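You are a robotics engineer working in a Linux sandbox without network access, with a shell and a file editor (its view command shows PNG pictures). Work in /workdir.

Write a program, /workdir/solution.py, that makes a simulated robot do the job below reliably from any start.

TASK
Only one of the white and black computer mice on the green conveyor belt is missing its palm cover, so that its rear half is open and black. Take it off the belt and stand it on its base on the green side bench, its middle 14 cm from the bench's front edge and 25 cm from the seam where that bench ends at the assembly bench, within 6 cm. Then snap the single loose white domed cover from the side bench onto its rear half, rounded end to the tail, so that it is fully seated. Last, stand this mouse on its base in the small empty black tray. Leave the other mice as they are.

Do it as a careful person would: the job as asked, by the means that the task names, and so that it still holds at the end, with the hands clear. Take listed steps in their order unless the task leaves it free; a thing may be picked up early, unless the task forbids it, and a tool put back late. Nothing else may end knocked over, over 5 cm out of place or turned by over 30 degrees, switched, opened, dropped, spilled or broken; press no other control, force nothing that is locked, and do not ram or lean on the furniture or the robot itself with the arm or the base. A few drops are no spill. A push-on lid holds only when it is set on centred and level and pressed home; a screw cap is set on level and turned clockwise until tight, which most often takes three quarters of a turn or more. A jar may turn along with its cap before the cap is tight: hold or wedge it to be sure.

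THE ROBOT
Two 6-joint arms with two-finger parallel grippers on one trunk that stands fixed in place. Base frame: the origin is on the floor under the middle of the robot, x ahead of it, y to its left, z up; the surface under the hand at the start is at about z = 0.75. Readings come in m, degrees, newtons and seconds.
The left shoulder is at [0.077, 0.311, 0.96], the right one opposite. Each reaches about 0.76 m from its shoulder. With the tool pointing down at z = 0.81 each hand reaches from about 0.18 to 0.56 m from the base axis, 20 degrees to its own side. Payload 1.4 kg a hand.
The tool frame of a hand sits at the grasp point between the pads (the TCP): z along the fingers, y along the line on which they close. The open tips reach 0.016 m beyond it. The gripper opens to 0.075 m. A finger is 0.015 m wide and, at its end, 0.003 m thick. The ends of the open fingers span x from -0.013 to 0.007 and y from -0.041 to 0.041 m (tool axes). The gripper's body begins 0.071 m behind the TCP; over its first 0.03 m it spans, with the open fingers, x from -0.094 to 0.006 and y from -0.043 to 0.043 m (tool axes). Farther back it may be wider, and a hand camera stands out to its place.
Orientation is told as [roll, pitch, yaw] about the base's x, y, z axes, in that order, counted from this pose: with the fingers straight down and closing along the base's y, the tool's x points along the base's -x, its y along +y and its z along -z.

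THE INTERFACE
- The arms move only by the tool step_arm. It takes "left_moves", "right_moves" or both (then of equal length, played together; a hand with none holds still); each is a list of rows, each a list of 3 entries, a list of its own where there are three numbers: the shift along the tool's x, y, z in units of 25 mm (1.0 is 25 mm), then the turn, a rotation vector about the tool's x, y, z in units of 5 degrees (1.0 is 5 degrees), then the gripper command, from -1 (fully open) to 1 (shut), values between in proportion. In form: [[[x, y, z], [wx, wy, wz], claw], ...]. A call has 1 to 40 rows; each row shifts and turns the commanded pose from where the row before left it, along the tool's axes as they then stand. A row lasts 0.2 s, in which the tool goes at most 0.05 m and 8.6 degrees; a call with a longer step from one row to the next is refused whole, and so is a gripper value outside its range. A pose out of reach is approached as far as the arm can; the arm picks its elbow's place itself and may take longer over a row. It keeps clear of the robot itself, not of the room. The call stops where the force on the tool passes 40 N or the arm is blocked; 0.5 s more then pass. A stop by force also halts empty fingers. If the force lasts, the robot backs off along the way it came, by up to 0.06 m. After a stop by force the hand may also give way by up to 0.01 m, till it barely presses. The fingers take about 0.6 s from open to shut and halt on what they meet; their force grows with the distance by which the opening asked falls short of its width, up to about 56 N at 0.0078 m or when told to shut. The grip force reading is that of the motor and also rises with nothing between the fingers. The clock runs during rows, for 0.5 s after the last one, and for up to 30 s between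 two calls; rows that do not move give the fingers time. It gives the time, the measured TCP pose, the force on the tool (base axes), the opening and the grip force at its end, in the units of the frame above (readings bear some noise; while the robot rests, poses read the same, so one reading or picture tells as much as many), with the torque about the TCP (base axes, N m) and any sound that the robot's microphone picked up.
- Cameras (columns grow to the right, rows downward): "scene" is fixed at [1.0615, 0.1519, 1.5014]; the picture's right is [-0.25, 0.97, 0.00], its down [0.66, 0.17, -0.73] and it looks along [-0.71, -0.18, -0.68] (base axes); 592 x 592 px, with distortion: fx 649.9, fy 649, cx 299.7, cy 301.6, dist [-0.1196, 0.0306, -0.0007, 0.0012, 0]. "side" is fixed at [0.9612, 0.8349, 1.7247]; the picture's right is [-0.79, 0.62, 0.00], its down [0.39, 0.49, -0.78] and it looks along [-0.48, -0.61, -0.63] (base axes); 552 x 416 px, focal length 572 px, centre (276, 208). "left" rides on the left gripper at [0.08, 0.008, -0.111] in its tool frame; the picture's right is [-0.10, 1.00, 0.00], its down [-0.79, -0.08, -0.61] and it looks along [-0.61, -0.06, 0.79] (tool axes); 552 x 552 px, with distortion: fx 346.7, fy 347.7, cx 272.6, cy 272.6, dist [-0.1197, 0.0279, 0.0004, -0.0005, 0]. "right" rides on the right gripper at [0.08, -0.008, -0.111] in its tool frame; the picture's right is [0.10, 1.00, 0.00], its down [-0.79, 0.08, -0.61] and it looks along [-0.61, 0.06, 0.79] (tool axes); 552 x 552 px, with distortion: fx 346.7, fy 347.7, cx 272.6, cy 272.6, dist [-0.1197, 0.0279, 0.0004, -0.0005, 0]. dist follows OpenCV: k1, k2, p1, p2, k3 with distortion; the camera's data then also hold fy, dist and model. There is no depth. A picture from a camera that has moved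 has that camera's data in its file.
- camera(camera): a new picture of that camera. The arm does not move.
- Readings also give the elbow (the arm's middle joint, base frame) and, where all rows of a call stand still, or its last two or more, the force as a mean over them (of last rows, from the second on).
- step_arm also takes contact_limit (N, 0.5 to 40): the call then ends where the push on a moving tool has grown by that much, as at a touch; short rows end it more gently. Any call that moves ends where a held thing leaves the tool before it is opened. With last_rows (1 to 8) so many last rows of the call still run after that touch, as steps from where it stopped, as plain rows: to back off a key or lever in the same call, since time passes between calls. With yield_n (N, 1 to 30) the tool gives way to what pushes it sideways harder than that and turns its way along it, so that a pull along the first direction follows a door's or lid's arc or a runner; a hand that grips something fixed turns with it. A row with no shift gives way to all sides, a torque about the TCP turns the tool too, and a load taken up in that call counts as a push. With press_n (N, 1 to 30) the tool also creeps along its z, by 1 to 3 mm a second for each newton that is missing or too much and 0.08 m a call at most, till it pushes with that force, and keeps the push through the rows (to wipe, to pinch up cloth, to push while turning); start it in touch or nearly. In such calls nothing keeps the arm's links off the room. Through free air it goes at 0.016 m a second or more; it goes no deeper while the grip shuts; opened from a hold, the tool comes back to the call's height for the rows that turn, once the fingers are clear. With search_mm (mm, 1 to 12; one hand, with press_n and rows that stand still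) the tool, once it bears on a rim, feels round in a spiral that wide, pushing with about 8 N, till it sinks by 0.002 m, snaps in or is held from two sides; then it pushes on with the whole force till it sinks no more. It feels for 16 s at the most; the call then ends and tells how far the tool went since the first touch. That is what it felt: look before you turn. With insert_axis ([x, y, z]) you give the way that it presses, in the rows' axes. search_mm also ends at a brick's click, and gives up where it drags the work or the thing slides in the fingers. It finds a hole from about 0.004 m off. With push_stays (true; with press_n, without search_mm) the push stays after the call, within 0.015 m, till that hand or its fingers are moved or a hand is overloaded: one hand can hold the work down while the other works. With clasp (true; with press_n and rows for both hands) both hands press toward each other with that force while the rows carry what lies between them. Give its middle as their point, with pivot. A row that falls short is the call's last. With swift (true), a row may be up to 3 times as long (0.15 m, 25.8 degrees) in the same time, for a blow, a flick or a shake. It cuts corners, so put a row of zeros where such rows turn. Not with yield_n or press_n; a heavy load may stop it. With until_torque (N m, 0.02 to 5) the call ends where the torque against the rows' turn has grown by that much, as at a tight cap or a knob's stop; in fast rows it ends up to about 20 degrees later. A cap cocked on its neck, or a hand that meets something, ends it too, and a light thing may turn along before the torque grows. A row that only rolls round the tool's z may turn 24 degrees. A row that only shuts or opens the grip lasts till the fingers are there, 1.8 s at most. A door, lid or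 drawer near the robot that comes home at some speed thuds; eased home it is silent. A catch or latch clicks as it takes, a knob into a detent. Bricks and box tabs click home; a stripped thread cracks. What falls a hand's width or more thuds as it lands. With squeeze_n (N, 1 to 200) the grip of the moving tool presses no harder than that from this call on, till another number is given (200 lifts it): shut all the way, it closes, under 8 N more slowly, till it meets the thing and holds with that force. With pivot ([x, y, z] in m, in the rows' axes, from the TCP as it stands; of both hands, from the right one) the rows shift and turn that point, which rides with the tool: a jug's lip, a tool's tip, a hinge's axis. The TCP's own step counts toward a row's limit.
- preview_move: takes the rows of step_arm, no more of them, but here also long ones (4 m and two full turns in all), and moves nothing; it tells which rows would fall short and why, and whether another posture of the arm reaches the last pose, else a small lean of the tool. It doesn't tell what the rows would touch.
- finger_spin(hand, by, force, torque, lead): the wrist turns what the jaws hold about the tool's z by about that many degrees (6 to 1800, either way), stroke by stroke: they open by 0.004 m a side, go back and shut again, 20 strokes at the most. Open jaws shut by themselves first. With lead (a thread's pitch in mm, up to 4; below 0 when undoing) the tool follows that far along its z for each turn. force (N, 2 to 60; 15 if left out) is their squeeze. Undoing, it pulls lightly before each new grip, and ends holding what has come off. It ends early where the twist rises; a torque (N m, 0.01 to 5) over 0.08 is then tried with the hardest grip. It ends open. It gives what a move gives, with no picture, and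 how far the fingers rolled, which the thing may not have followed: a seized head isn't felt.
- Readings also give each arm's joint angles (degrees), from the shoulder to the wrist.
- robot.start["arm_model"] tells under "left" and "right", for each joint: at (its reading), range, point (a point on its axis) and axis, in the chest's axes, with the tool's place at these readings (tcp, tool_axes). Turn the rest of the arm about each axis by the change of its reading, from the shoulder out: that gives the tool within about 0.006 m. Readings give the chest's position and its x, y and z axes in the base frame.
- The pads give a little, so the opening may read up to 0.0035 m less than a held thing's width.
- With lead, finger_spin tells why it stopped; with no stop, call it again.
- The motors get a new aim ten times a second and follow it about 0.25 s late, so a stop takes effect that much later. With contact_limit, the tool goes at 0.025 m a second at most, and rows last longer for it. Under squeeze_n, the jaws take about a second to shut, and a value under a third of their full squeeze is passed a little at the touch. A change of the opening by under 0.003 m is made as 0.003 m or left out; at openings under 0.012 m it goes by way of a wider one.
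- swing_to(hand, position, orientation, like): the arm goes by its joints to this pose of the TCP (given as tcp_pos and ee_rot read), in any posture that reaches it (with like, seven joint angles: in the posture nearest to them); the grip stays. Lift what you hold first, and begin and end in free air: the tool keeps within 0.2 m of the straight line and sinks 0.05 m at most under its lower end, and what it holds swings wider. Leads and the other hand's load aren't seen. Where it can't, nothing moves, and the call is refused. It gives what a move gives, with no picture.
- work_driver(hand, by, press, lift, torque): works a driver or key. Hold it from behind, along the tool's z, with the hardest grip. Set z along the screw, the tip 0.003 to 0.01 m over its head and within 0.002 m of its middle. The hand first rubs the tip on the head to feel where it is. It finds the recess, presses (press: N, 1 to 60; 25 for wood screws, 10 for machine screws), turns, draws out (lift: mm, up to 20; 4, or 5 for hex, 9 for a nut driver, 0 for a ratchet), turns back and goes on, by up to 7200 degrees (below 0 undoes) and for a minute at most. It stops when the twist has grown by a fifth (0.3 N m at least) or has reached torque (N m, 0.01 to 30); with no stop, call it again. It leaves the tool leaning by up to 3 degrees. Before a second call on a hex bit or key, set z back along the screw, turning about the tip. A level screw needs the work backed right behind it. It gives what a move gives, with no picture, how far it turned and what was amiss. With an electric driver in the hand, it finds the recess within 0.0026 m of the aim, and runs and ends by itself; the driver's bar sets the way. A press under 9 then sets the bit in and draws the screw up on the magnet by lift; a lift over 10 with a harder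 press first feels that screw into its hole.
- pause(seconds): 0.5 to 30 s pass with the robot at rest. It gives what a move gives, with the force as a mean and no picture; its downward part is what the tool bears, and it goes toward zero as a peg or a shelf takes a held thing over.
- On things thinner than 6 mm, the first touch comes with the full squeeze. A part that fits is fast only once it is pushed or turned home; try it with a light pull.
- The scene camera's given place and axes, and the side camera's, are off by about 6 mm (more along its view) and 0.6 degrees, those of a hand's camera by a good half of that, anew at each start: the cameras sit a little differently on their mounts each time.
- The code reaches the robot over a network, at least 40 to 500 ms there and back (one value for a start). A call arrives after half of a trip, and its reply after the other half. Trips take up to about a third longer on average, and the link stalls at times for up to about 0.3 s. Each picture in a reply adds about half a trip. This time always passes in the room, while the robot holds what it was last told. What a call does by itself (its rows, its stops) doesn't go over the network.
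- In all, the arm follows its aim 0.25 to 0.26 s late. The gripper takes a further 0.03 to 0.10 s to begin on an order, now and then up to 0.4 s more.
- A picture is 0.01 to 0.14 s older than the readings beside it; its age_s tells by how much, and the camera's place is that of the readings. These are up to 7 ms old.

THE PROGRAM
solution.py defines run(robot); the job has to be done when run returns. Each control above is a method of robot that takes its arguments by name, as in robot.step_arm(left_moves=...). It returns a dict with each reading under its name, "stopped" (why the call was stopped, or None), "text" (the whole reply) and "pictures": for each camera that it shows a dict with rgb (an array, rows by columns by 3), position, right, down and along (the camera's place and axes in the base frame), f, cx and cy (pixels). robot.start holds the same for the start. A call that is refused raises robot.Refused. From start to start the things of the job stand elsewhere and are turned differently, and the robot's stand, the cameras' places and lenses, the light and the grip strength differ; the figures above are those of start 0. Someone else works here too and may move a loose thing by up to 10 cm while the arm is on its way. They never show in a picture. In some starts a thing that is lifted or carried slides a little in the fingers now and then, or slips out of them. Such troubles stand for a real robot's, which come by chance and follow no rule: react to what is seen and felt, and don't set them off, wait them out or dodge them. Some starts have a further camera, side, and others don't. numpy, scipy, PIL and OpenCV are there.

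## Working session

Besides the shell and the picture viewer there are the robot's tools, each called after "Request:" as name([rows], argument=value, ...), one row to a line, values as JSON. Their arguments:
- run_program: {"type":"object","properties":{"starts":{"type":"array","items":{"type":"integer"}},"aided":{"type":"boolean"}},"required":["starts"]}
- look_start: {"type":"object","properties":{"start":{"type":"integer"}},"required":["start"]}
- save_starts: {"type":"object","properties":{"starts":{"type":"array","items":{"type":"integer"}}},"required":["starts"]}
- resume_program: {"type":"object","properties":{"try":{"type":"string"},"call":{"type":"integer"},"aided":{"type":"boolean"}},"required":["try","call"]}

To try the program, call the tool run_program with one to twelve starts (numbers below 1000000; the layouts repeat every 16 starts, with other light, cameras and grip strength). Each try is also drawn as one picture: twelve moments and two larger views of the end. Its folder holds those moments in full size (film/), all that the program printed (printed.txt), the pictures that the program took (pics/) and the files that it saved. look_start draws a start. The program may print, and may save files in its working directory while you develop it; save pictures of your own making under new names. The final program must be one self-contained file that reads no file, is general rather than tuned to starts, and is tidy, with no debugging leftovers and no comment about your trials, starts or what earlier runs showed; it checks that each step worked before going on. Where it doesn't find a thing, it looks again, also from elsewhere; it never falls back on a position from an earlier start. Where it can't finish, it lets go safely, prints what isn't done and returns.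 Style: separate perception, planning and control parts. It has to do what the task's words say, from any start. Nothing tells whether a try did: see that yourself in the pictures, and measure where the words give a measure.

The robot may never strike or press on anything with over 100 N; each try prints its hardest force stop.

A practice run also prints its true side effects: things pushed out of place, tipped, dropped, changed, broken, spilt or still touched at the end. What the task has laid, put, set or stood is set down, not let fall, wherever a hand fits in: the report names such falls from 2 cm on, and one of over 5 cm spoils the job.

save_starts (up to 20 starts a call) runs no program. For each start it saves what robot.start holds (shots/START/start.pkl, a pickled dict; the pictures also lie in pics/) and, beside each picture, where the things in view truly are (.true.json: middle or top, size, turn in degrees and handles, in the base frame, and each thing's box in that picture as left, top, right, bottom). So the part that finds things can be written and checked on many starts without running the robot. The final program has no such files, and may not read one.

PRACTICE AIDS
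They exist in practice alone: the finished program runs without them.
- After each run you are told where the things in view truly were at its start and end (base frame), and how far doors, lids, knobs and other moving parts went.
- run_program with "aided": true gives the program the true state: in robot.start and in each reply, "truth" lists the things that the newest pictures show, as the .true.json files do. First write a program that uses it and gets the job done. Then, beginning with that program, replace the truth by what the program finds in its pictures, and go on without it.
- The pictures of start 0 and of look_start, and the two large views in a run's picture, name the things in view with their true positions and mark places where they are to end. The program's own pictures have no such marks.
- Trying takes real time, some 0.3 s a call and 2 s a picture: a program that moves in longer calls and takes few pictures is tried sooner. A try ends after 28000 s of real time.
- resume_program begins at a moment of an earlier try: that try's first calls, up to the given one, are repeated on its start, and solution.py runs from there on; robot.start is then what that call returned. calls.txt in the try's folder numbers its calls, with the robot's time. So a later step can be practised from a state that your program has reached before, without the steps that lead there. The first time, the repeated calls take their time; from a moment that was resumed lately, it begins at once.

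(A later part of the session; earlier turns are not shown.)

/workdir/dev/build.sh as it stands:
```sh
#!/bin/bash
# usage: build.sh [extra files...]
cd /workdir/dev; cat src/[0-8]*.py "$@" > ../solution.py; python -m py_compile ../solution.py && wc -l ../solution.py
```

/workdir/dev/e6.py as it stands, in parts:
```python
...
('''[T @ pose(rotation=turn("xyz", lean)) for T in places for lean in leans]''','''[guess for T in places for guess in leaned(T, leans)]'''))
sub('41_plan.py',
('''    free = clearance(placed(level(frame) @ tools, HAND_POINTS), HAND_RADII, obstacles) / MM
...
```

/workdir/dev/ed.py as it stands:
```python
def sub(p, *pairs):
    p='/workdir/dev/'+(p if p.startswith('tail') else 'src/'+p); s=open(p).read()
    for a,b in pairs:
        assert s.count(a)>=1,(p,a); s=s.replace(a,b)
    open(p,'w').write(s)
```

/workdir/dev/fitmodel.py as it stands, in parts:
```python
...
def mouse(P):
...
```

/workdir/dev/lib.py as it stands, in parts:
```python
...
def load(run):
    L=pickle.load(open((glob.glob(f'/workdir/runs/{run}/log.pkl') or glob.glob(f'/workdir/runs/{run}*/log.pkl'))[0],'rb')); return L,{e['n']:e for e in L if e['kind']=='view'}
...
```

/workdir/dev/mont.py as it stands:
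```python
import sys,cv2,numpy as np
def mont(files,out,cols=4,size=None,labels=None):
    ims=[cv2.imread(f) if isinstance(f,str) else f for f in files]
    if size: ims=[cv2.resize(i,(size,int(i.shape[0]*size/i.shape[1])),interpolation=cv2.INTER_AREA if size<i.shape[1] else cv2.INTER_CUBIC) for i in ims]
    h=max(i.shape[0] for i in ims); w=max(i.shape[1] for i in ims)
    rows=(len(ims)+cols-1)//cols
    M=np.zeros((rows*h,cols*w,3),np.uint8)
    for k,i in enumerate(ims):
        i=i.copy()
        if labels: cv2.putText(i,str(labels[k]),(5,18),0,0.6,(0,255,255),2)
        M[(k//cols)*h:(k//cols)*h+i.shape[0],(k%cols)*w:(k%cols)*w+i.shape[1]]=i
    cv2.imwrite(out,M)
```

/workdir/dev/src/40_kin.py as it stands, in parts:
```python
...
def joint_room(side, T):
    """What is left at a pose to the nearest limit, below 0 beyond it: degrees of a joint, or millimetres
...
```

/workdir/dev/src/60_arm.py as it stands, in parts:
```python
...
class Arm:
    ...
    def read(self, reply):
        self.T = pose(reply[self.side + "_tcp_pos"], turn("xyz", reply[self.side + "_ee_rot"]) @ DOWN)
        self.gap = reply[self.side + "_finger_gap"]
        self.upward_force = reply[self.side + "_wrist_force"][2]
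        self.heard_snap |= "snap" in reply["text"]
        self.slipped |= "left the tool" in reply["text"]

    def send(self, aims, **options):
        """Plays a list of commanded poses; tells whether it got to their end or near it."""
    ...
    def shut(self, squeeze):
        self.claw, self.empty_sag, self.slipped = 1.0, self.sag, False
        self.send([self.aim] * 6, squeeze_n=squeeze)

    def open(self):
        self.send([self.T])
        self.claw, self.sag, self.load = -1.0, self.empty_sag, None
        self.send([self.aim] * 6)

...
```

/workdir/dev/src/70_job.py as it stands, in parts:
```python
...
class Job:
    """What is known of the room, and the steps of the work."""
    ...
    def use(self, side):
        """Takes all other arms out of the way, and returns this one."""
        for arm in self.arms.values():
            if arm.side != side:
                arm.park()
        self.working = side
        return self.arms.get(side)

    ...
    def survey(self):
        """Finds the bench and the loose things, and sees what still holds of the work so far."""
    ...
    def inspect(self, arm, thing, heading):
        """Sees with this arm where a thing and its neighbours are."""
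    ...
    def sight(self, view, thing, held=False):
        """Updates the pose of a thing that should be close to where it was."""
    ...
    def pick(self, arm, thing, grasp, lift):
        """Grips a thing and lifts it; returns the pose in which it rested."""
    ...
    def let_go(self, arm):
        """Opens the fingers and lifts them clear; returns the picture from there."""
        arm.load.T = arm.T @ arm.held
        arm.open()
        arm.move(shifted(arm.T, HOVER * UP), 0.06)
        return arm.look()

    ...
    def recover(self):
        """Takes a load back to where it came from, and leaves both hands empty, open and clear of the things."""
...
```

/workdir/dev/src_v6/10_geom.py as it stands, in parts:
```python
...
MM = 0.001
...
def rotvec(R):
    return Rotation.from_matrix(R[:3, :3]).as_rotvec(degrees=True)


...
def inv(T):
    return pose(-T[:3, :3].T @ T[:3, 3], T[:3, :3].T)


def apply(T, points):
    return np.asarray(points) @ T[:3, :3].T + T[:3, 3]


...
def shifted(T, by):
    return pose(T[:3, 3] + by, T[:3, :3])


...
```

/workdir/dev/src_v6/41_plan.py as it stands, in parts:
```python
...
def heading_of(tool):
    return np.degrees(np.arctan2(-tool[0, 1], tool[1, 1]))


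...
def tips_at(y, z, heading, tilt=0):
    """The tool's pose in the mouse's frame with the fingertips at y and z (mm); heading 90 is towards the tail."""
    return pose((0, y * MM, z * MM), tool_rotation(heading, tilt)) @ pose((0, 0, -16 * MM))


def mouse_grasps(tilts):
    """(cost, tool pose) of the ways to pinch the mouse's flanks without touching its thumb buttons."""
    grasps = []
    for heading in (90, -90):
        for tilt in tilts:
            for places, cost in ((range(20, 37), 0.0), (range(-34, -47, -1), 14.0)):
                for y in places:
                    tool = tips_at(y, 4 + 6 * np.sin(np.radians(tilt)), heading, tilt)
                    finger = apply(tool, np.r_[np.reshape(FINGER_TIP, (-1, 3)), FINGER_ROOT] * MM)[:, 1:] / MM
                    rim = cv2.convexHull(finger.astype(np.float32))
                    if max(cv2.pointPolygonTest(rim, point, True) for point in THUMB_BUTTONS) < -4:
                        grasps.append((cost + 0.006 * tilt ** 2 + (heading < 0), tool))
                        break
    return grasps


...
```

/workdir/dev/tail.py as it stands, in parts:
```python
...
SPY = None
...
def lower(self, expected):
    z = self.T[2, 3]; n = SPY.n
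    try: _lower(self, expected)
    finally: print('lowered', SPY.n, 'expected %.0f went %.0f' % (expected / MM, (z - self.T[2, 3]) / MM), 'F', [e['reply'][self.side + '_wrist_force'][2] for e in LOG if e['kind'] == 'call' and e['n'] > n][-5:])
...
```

View /workdir/runs/035_start10/film.png

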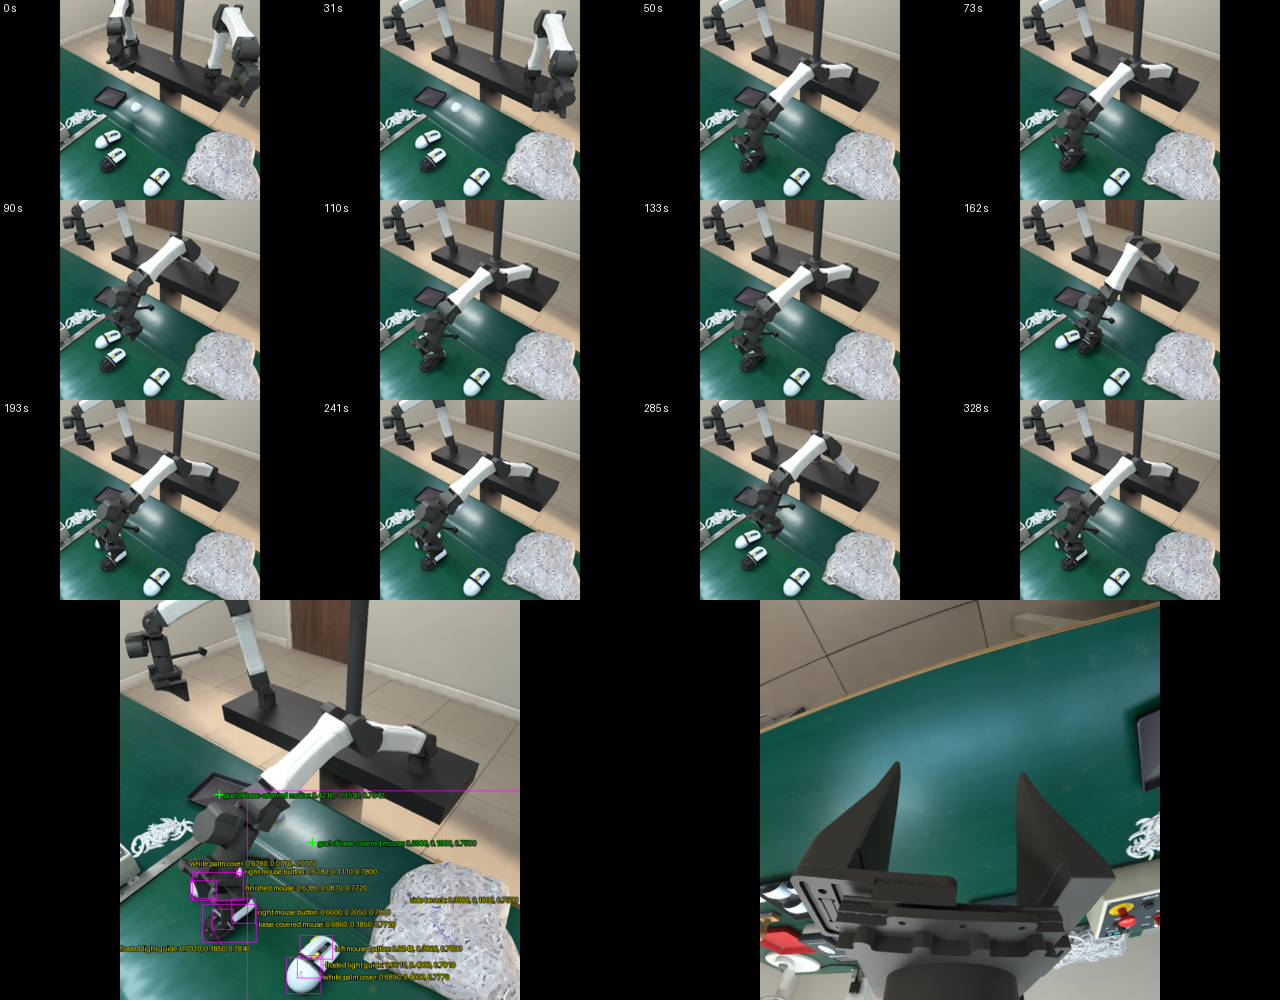

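```bash
cd /workdir/dev; export OMP_NUM_THREADS=1 OPENBLAS_NUM_THREADS=1; grep -h "heard" /workdir/runs/*/out.txt | sed 's/.*heard: //' | sort | uniq -c; grep -l "pop" /workdir/runs/*/out.txt /workdir/runs/*/printed.txt; cat > t41.py <<'E'
from lib import *
import re,os
for f in sorted(glob.glob('/workdir/runs/0[23]*/log.pkl')):
    run=f.split('/')[-2]
    if run[:3] in ('035','023','024'): continue
    txt=open(f.replace('log.pkl','out.txt')).read()
    L=pickle.load(open(f,'rb'))
    calls=[e for e in L if e['kind']=='call']
    plans=[(int(m[1]),m[2],m[3],m[4]) for m in re.finditer(r'plan (\d+) (open mouse|mouse|cover) \(.*?\) (left|right) (y-?\d+ h-?\d+ t\d+)',txt)]
    o=[]
    for e in calls:
        if e['kw'].get('squeeze_n')==45:
            p=[p for p in plans if p[0]<e['n']][-1]
            o.append('%s %s %.1f'%(p[1][0],p[3],e['reply'][p[2]+'_finger_gap']*1000))
    print(run,' | '.join(o))
E
python t41.py > t41.txt; python - <<'E'
import re,collections
d=collections.defaultdict(list)
for l in open('/workdir/dev/t41.txt'):
    for m in re.finditer(r'([omc]) (y-?\d+ h-?\d+ t\d+) ([\d.]+)',l): d[m[1],m[2]].append(float(m[3]))
for k in sorted(d): print(k,len(d[k]),min(d[k]),max(d[k]))
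E
```

```text
     34 click']
     17 click, click']
      1 click, click, click, click']
      1 pop']
     86 snap']
      2 thud']
/workdir/runs/035_start10/out.txt
('m', 'y-40 h-89 t8') 1 59.5 59.5
('m', 'y-40 h89 t24') 3 59.7 59.9
('m', 'y20 h89 t0') 20 65.0 65.3
('m', 'y21 h89 t16') 4 65.0 65.3
('m', 'y23 h-89 t16') 8 65.0 65.2
('m', 'y25 h89 t24') 3 65.0 65.2
('m', 'y28 h-89 t8') 5 64.9 65.2
('m', 'y28 h89 t30') 2 65.1 65.1
('m', 'y35 h-89 t0') 17 64.7 65.1
('o', 'y-35 h89 t40') 1 60.2 60.2
('o', 'y-36 h89 t36') 5 59.8 60.0
('o', 'y-38 h89 t32') 11 59.7 60.2
('o', 'y20 h-89 t24') 10 64.9 65.1
('o', 'y20 h-89 t36') 6 64.8 65.0
('o', 'y20 h89 t0') 3 64.8 65.0
('o', 'y20 h89 t8') 5 64.8 65.0
('o', 'y23 h-89 t16') 4 64.8 65.0
('o', 'y25 h89 t24') 13 64.8 65.0
('o', 'y27 h89 t28') 1 64.7 64.7
('o', 'y29 h89 t32') 5 64.5 65.1
('o', 'y32 h89 t36') 3 65.0 65.0
('o', 'y34 h89 t40') 1 64.6 64.6
('o', 'y35 h-89 t0') 2 64.8 64.8
```

```bash
cd /workdir/dev; export OMP_NUM_THREADS=1 OPENBLAS_NUM_THREADS=1; cat > exp8.py <<'E'

def _run(robot):
    job = Job(robot); job.survey(); arm = job.use("left")
    for tilt, y, z in ((32, -38, 7.2), (40, -35, 8), (40, -32, 9), (44, -30, 10), (44, -27, 10), (44, -24, 10), (40, -29, 9), (36, -33, 8)):
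        g = tips_at(y, z, 90, tilt)
        try:
            job.inspect(arm, job.mouse, heading_of(job.mouse.T @ g))
            print('EXP try', tilt, y, z, 'room %.0f' % joint_room('left', job.mouse.T @ g), SPY.n)
            if joint_room('left', job.mouse.T @ g) < 2: continue
            rest = job.pick(arm, job.mouse, g, 0.015)
            G = inv(arm.held)
            print('EXP held', SPY.n, 'tips', apply(G, [0, 0, .016]) / MM, 'rot', rotvec(inv(g) @ G), 'gap', arm.gap)
            arm.lower(.015)
            T = arm.aim
            for k in range(1, 4):
                arm.send([shifted(T, [0, 0, -.003 * k])] * 2); print('EXP deeper', SPY.n, arm.upward_force)
            arm.send([T] * 2)
            job.sight(job.let_go(arm), job.mouse)
        except Trouble as e:
            print('EXP trouble', e); job.recover()
E
./build.sh tail.py exp8.py
```

```text
1680 ../solution.py
```

Request:
run_program(starts=[10,13])

```text
start 10: the program ran to its end; ended at 405 s after 297 calls; force stops 0; side effects: none; picture: runs/036_start10/film.png
truly, at the start (base frame, m): loose-covered mouse middle [0.697, 0.188, 0.772], turned -93.0 degrees; side bench top [0.39, 0.18, 0.75], turned -90.0 degrees; black tray top [0.421, -0.154, 0.754], turned 13.0 degrees; white palm cover middle [0.39, 0.03, 0.762], turned -90.0 degrees; black parts tray middle [0.421, -0.154, 0.76], turned 13.0 degrees; bag of light guides middle [0.405, 0.6, 0.798], turned -90.0 degrees; frosted light guide middle [0.565, -0.115, 0.757], turned -81.0 degrees; frosted light guide middle [0.58, -0.138, 0.759], turned 0.0 degrees; frosted light guide middle [0.593, -0.125, 0.752], turned -157.0 degrees; frosted light guide middle [0.595, -0.139, 0.758], turned -134.0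 degrees; frosted light guide middle [0.598, -0.151, 0.76], turned -110.0 degrees; frosted light guide middle [0.605, -0.164, 0.77], turned -180.0 degrees; frosted light guide middle [0.606, -0.168, 0.761], turned -111.0 degrees; frosted light guide middle [0.62, -0.152, 0.767], turned 52.0 degrees; left mouse button middle [0.608, 0.076, 0.78], turned to -0.0 degrees (shut 0.0, open 1.0); frosted light guide middle [0.612, -0.174, 0.754], turned -131.0 degrees
truly, at the end (base frame, m): loose-covered mouse middle [0.691, 0.184, 0.772], turned -92.0 degrees; side bench top [0.39, 0.18, 0.75], turned -90.0 degrees; black tray top [0.421, -0.154, 0.754], turned 13.0 degrees; scroll wheel middle [0.657, 0.186, 0.777], turned to -0.0 degrees (shut 0.0, open 360.0); yellow speed button middle [0.682, 0.185, 0.787], slid to -0.0 (shut 0.0, open 0.001); right mouse button middle [0.666, 0.204, 0.78], turned to -0.0 degrees (shut 0.0, open 1.0); left mouse button middle [0.664, 0.167, 0.78], turned to -0.0 degrees (shut 0.0, open 1.0); yellow thumb button middle [0.678, 0.154, 0.775], slid to -0.0 (shut 0.0, open 0.001); frosted light guide middle [0.702, 0.184, 0.781], turned -92.0 degrees; right mouse button middle [0.618, 0.111, 0.78], turned to -0.0 degrees (shut 0.0, open 1.0); yellow speed button middle [0.629, 0.089, 0.787], slid to -0.0 (shut 0.0, open 0.001); frosted light guide middle [0.649, 0.084, 0.781], turned -105.0 degrees; scroll wheel middle [0.605, 0.096, 0.777], turned to -0.0 degrees (shut 0.0, open 360.0); finished mouse middle [0.638, 0.087, 0.772], turned -105.0 degrees; white palm cover middle [0.676, 0.077, 0.777], turned -105.0 degrees; left mouse button middle [0.608, 0.076, 0.78], turned to -0.0 degrees (shut 0.0, open 1.0)
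truly, parts that move: left mouse button turns from 0 (shut) to 1 (open) degrees: -0 at the start, -0 to -0 on the way, -0 at the end; scroll wheel turns from 0 (shut) to 360 (open) degrees: -0 at the start, -0 to -0 on the way, -0 at the end; right mouse button turns from 0 (shut) to 1 (open) degrees: -0 at the start, -0 to -0 on the way, -0 at the end; yellow speed button slides from 0 (shut) to 1 (open) mm: -0 at the start, -0 to -0 on the way, -0 at the end; yellow thumb button slides from 0 (shut) to 1 (open) mm: -0 at the start, -0 to -0 on the way, -0 at the end; scroll wheel turns from 0 (shut) to 360 (open) degrees: -0 at the start, -0 to -0 on the way, -0 at the end; right mouse button turns from 0 (shut) to 1 (open) degrees: -0 at the start, -0 to -0 on the way, -0 at the end; left mouse button turns from 0 (shut) to 1 (open) degrees: -0 at the start, -0 to -0 on the way, -0 at the end
end 297 t=404

start 13: the program ran to its end; ended at 476 s after 335 calls; force stops 0; side effects: none; picture: runs/036_start13/film.png
truly, at the start (base frame, m): loose-covered mouse middle [0.686, 0.186, 0.772], turned -125.0 degrees; side bench top [0.34, 0.08, 0.75], turned -90.0 degrees; black tray top [0.356, -0.279, 0.754], turned 98.0 degrees; black parts tray middle [0.356, -0.279, 0.76], turned 98.0 degrees; white palm cover middle [0.34, -0.07, 0.762], turned -90.0 degrees; bag of light guides middle [0.355, 0.5, 0.798], turned -90.0 degrees; frosted light guide middle [0.515, -0.215, 0.757], turned -81.0 degrees; frosted light guide middle [0.53, -0.238, 0.759], turned 0.0 degrees; frosted light guide middle [0.543, -0.225, 0.752], turned -157.0 degrees; frosted light guide middle [0.545, -0.239, 0.758], turned -134.0 degrees; frosted light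 guide middle [0.548, -0.251, 0.76], turned -110.0 degrees; frosted light guide middle [0.555, -0.264, 0.77], turned -180.0 degrees; frosted light guide middle [0.556, -0.268, 0.761], turned -111.0 degrees; frosted light guide middle [0.57, -0.252, 0.767], turned 52.0 degrees; frosted light guide middle [0.562, -0.274, 0.754], turned -131.0 degrees; frosted light guide middle [0.57, -0.275, 0.762], turned -8.0 degrees
truly, at the end (base frame, m): loose-covered mouse middle [0.69, 0.19, 0.772], turned -125.0 degrees; side bench top [0.34, 0.08, 0.75], turned -90.0 degrees; black tray top [0.356, -0.279, 0.754], turned 98.0 degrees; scroll wheel middle [0.662, 0.21, 0.777], turned to -0.0 degrees (shut 0.0, open 360.0); yellow speed button middle [0.682, 0.196, 0.787], slid to -0.0 (shut 0.0, open 0.001); right mouse button middle [0.679, 0.221, 0.78], turned to -0.0 degrees (shut 0.0, open 1.0); left mouse button middle [0.658, 0.191, 0.78], turned to -0.0 degrees (shut 0.0, open 1.0); frosted light guide middle [0.699, 0.184, 0.781], turned -125.0 degrees; yellow thumb button middle [0.662, 0.172, 0.775], slid to -0.0 (shut 0.0, open 0.001); white palm cover middle [0.639, 0.3, 0.777], turned -90.0 degrees; yellow thumb button middle [0.588, 0.269, 0.775], slid to -0.0 (shut 0.0, open 0.001); frosted light guide middle [0.611, 0.3, 0.781], turned -90.0 degrees; yellow speed button middle [0.591, 0.3, 0.787], slid to -0.0 (shut 0.0, open 0.001); left mouse button middle [0.574, 0.282, 0.78], turned to -0.0 degrees (shut 0.0, open 1.0); finished mouse middle [0.601, 0.3, 0.772], turned -90.0 degrees; scroll wheel middle [0.566, 0.3, 0.777], turned to -0.0 degrees (shut 0.0, open 360.0)
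truly, parts that move: left mouse button turns from 0 (shut) to 1 (open) degrees: -0 at the start, -0 to -0 on the way, -0 at the end; yellow thumb button slides from 0 (shut) to 1 (open) mm: -0 at the start, -0 to -0 on the way, -0 at the end; right mouse button turns from 0 (shut) to 1 (open) degrees: -0 at the start, -0 to -0 on the way, -0 at the end; scroll wheel turns from 0 (shut) to 360 (open) degrees: -0 at the start, -0 to -0 on the way, -0 at the end; right mouse button turns from 0 (shut) to 1 (open) degrees: -0 at the start, -0 to -0 on the way, -0 at the end; left mouse button turns from 0 (shut) to 1 (open) degrees: -0 at the start, -0 to -0 on the way, -0 at the end; yellow speed button slides from 0 (shut) to 1 (open) mm: -0 at the start, -0 to -0 on the way, -0 at the end; scroll wheel turns from 0 (shut) to 360 (open) degrees: -0 at the start, -0 to -0 on the way, -0 at the end
end 335 t=475
```

```bash
for s in 10 13; do grep -E "EXP|!|lowered|TROUBLE" /workdir/runs/036_start$s/out.txt | cut -c1-200; echo; done
```

```text
EXP try 32 -38 7.2 room 18 7
   ! 18 step_arm ['heard: click']
EXP held 23 tips [ -0.3 -38.9   6.9] rot [0.4 0.7 0.5] gap 0.0601
lowered 27 expected 15 went 6 F [-0.1, -0.1, 0.6, -0.1]
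EXP deeper 28 0.7
EXP deeper 29 0.0
EXP deeper 30 1.2
EXP try 40 -35 8 room 43 39
EXP held 59 tips [ -0.2 -34.9   6. ] rot [ 0.  -0.4  0.1] gap 0.0601
lowered 70 expected 15 went 13 F [0.8, 1.0, 1.5, 2.1, 1.1]
EXP deeper 71 1.7
EXP deeper 72 2.3
EXP deeper 73 4.2
EXP try 40 -32 9 room 40 82
EXP held 99 tips [  0.  -32.1   7.9] rot [-0.2 -0.2 -0.2] gap 0.0601
lowered 104 expected 15 went 5 F [-0.5, 0.3, -0.6, -1.3, 1.0]
EXP deeper 105 0.4
EXP deeper 106 2.1
EXP deeper 107 1.1
EXP try 44 -30 10 room 48 117
EXP held 136 tips [ -0.  -29.3   9.2] rot [-0.2 -0.3 -0.3] gap 0.0605
lowered 143 expected 15 went 10 F [-0.3, 0.5, 1.7, 0.6, 0.5]
EXP deeper 144 1.8
EXP deeper 145 1.9
EXP deeper 146 3.4
EXP try 44 -27 10 room 46 157
   ! 167 step_arm ['heard: click']
EXP held 174 tips [  0.  -26.3  10.3] rot [ 0.4 -0.4  0.6] gap 0.0608
lowered 177 expected 15 went 1 F [0.3, 0.8, 1.3]
EXP deeper 178 0.9
EXP deeper 179 0.8
EXP deeper 180 1.5
EXP try 44 -24 10 room 46 190
   ! 200 step_arm ['heard: click']
EXP held 207 tips [  0.7 -22.8  10.2] rot [ 0.1 -0.8 -0.1] gap 0.0624
lowered 218 expected 15 went 15 F [-1.4, -0.3, 1.1, 1.7, 1.2]
   ! 219 step_arm ['heard: click']
EXP deeper 219 1.8
EXP deeper 220 3.3
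EXP deeper 221 4.1
EXP try 40 -29 9 room 39 231
   ! 244 step_arm ['heard: click']
EXP held 251 tips [  0.1 -27.4  10.1] rot [ 0.4 -0.7  0.7] gap 0.0605
lowered 253 expected 15 went 2 F [-0.5, -0.4]
EXP deeper 254 0.6
EXP deeper 255 0.7
EXP deeper 256 1.4
EXP try 36 -33 8 room 31 264
EXP held 284 tips [ -0.4 -31.6   9.1] rot [-0.  -0.3  0.3] gap 0.0605
lowered 287 expected 15 went 3 F [0.2, -0.2, 1.2]
EXP deeper 288 0.5
EXP deeper 289 0.7
EXP deeper 290 0.0

EXP try 32 -38 7.2 room 21 6
EXP held 26 tips [  0.2 -37.5   7.9] rot [-0.   0.5 -0.2] gap 0.06
lowered 31 expected 15 went 10 F [0.8, -0.2, -2.0, -0.4, -2.6]
EXP deeper 32 0.8
EXP deeper 33 0.5
EXP deeper 34 1.0
EXP try 40 -35 8 room 42 43
EXP held 65 tips [  0.5 -34.4   8.7] rot [-0.3 -0.3 -0.8] gap 0.06
lowered 68 expected 15 went 3 F [0.3, -0.9, -0.5]
EXP deeper 69 0.2
EXP deeper 70 0.2
EXP deeper 71 0.8
EXP try 40 -32 9 room 42 79
EXP held 98 tips [  0.6 -30.8   8.3] rot [-0.4 -0.2 -0.7] gap 0.0604
lowered 109 expected 15 went 15 F [1.7, 0.9, 1.2, 2.0, 3.6]
EXP deeper 110 3.8
EXP deeper 111 4.4
EXP deeper 112 4.5
EXP try 44 -30 10 room 47 121
EXP held 144 tips [  0.6 -29.3  11.9] rot [-0.4  0.  -0.6] gap 0.0604
lowered 154 expected 15 went 13 F [0.5, 1.2, 1.8, 2.2, 2.1]
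EXP deeper 155 2.8
EXP deeper 156 3.4
   ! 157 step_arm ['heard: click']
EXP deeper 157 4.0
EXP try 44 -27 10 room 43 166
   ! 188 step_arm ['heard: click']
EXP held 195 tips [  0.1 -26.9   8.8] rot [ 0.9 -0.3  0.7] gap 0.0606
lowered 207 expected 15 went 15 F [1.6, 0.9, 1.0, 3.5, 3.3]
EXP deeper 208 4.6
EXP deeper 209 4.2
EXP deeper 210 6.4
EXP try 44 -24 10 room 42 222
   ! 242 step_arm ['heard: click, click']
EXP held 248 tips [  1.1 -23.3   9. ] rot [ 0.1 -0.5 -0.5] gap 0.0623
lowered 256 expected 15 went 13 F [1.1, 1.0, 1.0, 1.5, 1.8]
EXP deeper 257 1.8
EXP deeper 258 3.0
EXP deeper 259 4.8
EXP try 40 -29 9 room 34 268
   ! 284 step_arm ['heard: click']
EXP held 288 tips [  0.4 -28.9  10.1] rot [ 0.4 -0.   0.6] gap 0.0604
lowered 291 expected 15 went 6 F [-0.7, -0.3, 0.1]
EXP deeper 292 -0.4
EXP deeper 293 0.4
EXP deeper 294 0.9
EXP try 36 -33 8 room 25 302
EXP held 324 tips [  0.6 -32.2   6.7] rot [ 0.4 -0.1  0.2] gap 0.0602
lowered 326 expected 15 went 0 F [0.1, 0.0]
EXP deeper 327 0.5
EXP deeper 328 1.1
EXP deeper 329 1.3
```

```bash
cd /workdir/dev; export OMP_NUM_THREADS=1 OPENBLAS_NUM_THREADS=1; cat ed.py; python - <<'E'
from ed import *
sub('41_plan.py',
('''    """(cost, tool pose) of the ways to pinch the mouse's flanks without touching its thumb buttons."""
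    grasps = []
    for heading in (90, -90):
        for tilt in tilts:
            for places, cost in ((range(20, 37), 0.0), (range(-34, -47, -1), 14.0)):
''','''    """(cost, tool pose) of the ways to pinch the mouse's base from the sides, behind or before its thumb buttons.

    Before them, only fingers that lean well towards the tail keep their load off the main buttons.
    """
    grasps = []
    for heading in (90, -90):
        for tilt in tilts:
            at_nose = 14.0 if heading > 0 and tilt >= 36 else 50.0
            for places, cost in ((range(20, 37), 0.0), (range(-34, -47, -1), at_nose)):
'''))
E
python t8.py; cat t22.py
```

```text
def sub(p, *pairs):
    p='/workdir/dev/'+(p if p.startswith('tail') else 'src/'+p); s=open(p).read()
    for a,b in pairs:
        assert s.count(a)>=1,(p,a); s=s.replace(a,b)
    open(p,'w').write(s)
0 l y23 h-89 t16 h154->150 z22 | r y24 h89 t0 h0->150 z50 | r y20 h89 t0 h150->110 z36 2.4
1 l y20 h89 t8 h-63->-37 z22 | l y24 h89 t8 h0->-37 z50 | r y20 h89 t0 h-37->-72 z36 2.3
2 l y20 h-89 t24 h-150->-135 z22 | l y24 h89 t0 h0->-135 z50 | r y28 h-89 t8 h-135->-95 z36 2.4
3 l y29 h89 t32 h-60->-45 z22 | l y24 h89 t0 h0->-45 z50 | r y20 h89 t0 h-45->41 z36 2.6
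4 l y25 h89 t24 h16->-45 z22 | l y24 h89 t0 h0->-45 z50 | r y20 h89 t0 h-45->45 z36 2.4
5 l y-36 h89 t36 h-65->-90 z22 | l y24 h89 t0 h0->-90 z50 | r y35 h-89 t0 h-90->-93 z36 2.2
6 l y20 h-89 t36 h167->-127 z22 | l y24 h89 t0 h0->-127 z50 | r y23 h-89 t16 h-127->-174 z36 2.3
7 l y20 h-89 t24 h-171->150 z22 | r y24 h89 t0 h0->150 z50 | r y35 h-89 t0 h150->144 z36 2.3
8 l y-36 h89 t36 h-26->-90 z22 | l y24 h89 t0 h0->-90 z50 | r y35 h-89 t0 h-90->-93 z36 2.2
9 l y29 h89 t32 h8->7 z22 | l y24 h89 t0 h0->7 z50 | r y25 h89 t24 h7->64 z36 2.4
10 l y-36 h89 t36 h-3->30 z22 | l y24 h89 t0 h0->30 z50 | l y28 h89 t30 h30->-62 z36 2.4
11 l y25 h89 t24 h-9->-45 z22 | l y24 h89 t0 h0->-45 z50 | r y20 h89 t0 h-45->-46 z36 2.1
12 l y27 h89 t28 h0->59 z22 | l y24 h89 t8 h0->59 z50 | l y28 h-89 t8 h59->73 z36 1.9
13 l y-36 h89 t36 h-35->-90 z22 | l y24 h89 t0 h0->-90 z50 | r y35 h-89 t0 h-90->-172 z36 2.2
14 l y-35 h89 t40 h-29->-90 z22 | l y24 h89 t0 h0->-90 z50 | r y35 h-89 t0 h-90->-162 z36 2.4
15 l y34 h89 t40 h-40->-82 z22 | l y24 h89 t0 h0->-82 z50 | r y28 h-89 t8 h-82->-142 z36 2.3
from t8 import *
mode=sys.argv[1]; rng=np.random.default_rng(int(sys.argv[3]) if len(sys.argv)>3 else 1); n=bad=rel=0
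for rep in range(int(sys.argv[2])):
  for s in range(16):
    W=world(s); bench,mouse,cover,tray,others=W; tag=''
    if mode!='n':
        t={'m':mouse,'c':cover,'t':tray}[mode[rep%len(mode)]]; T0=t.T
        for _ in range(100):
            a=rng.uniform(0,6.28); t.T=flat_pose(*(T0[:2,3]+rng.uniform(.04,.1)*np.array([np.cos(a),np.sin(a)])),.75,yaw_of(T0)+rng.uniform(-20,20))
            P=apply(t.T,footprint(t.kind)); x=apply(inv(bench),P)
            if clearance(P[None],0,[o for o in [mouse,cover,tray]+others if o is not t])[0]>.015 and x[:,0].min()>0.005 and (t is mouse or x[:,0].max()<.29) and (t is not mouse or x[:,0].min()>.3): break
        tag='%s (%d %d h%d)'%(t.kind,*t.T[:2,3]/MM,wrap(yaw_of(t.T)+90))
    o=whole(*W,rng); n+=1; rel+=any('RELAY' in x for x in o)
    if 'NONE' in o: bad+=1; print(s,tag,'step',len(o))
print(mode,n,'bad',bad,'relay',rel)
```

```bash
cd /workdir/dev; export OMP_NUM_THREADS=1 OPENBLAS_NUM_THREADS=1; python t22.py n 3; ./build.sh tail.py
```

```text
5  step 1
14  step 1
n 48 bad 2 relay 2
1664 ../solution.py
```

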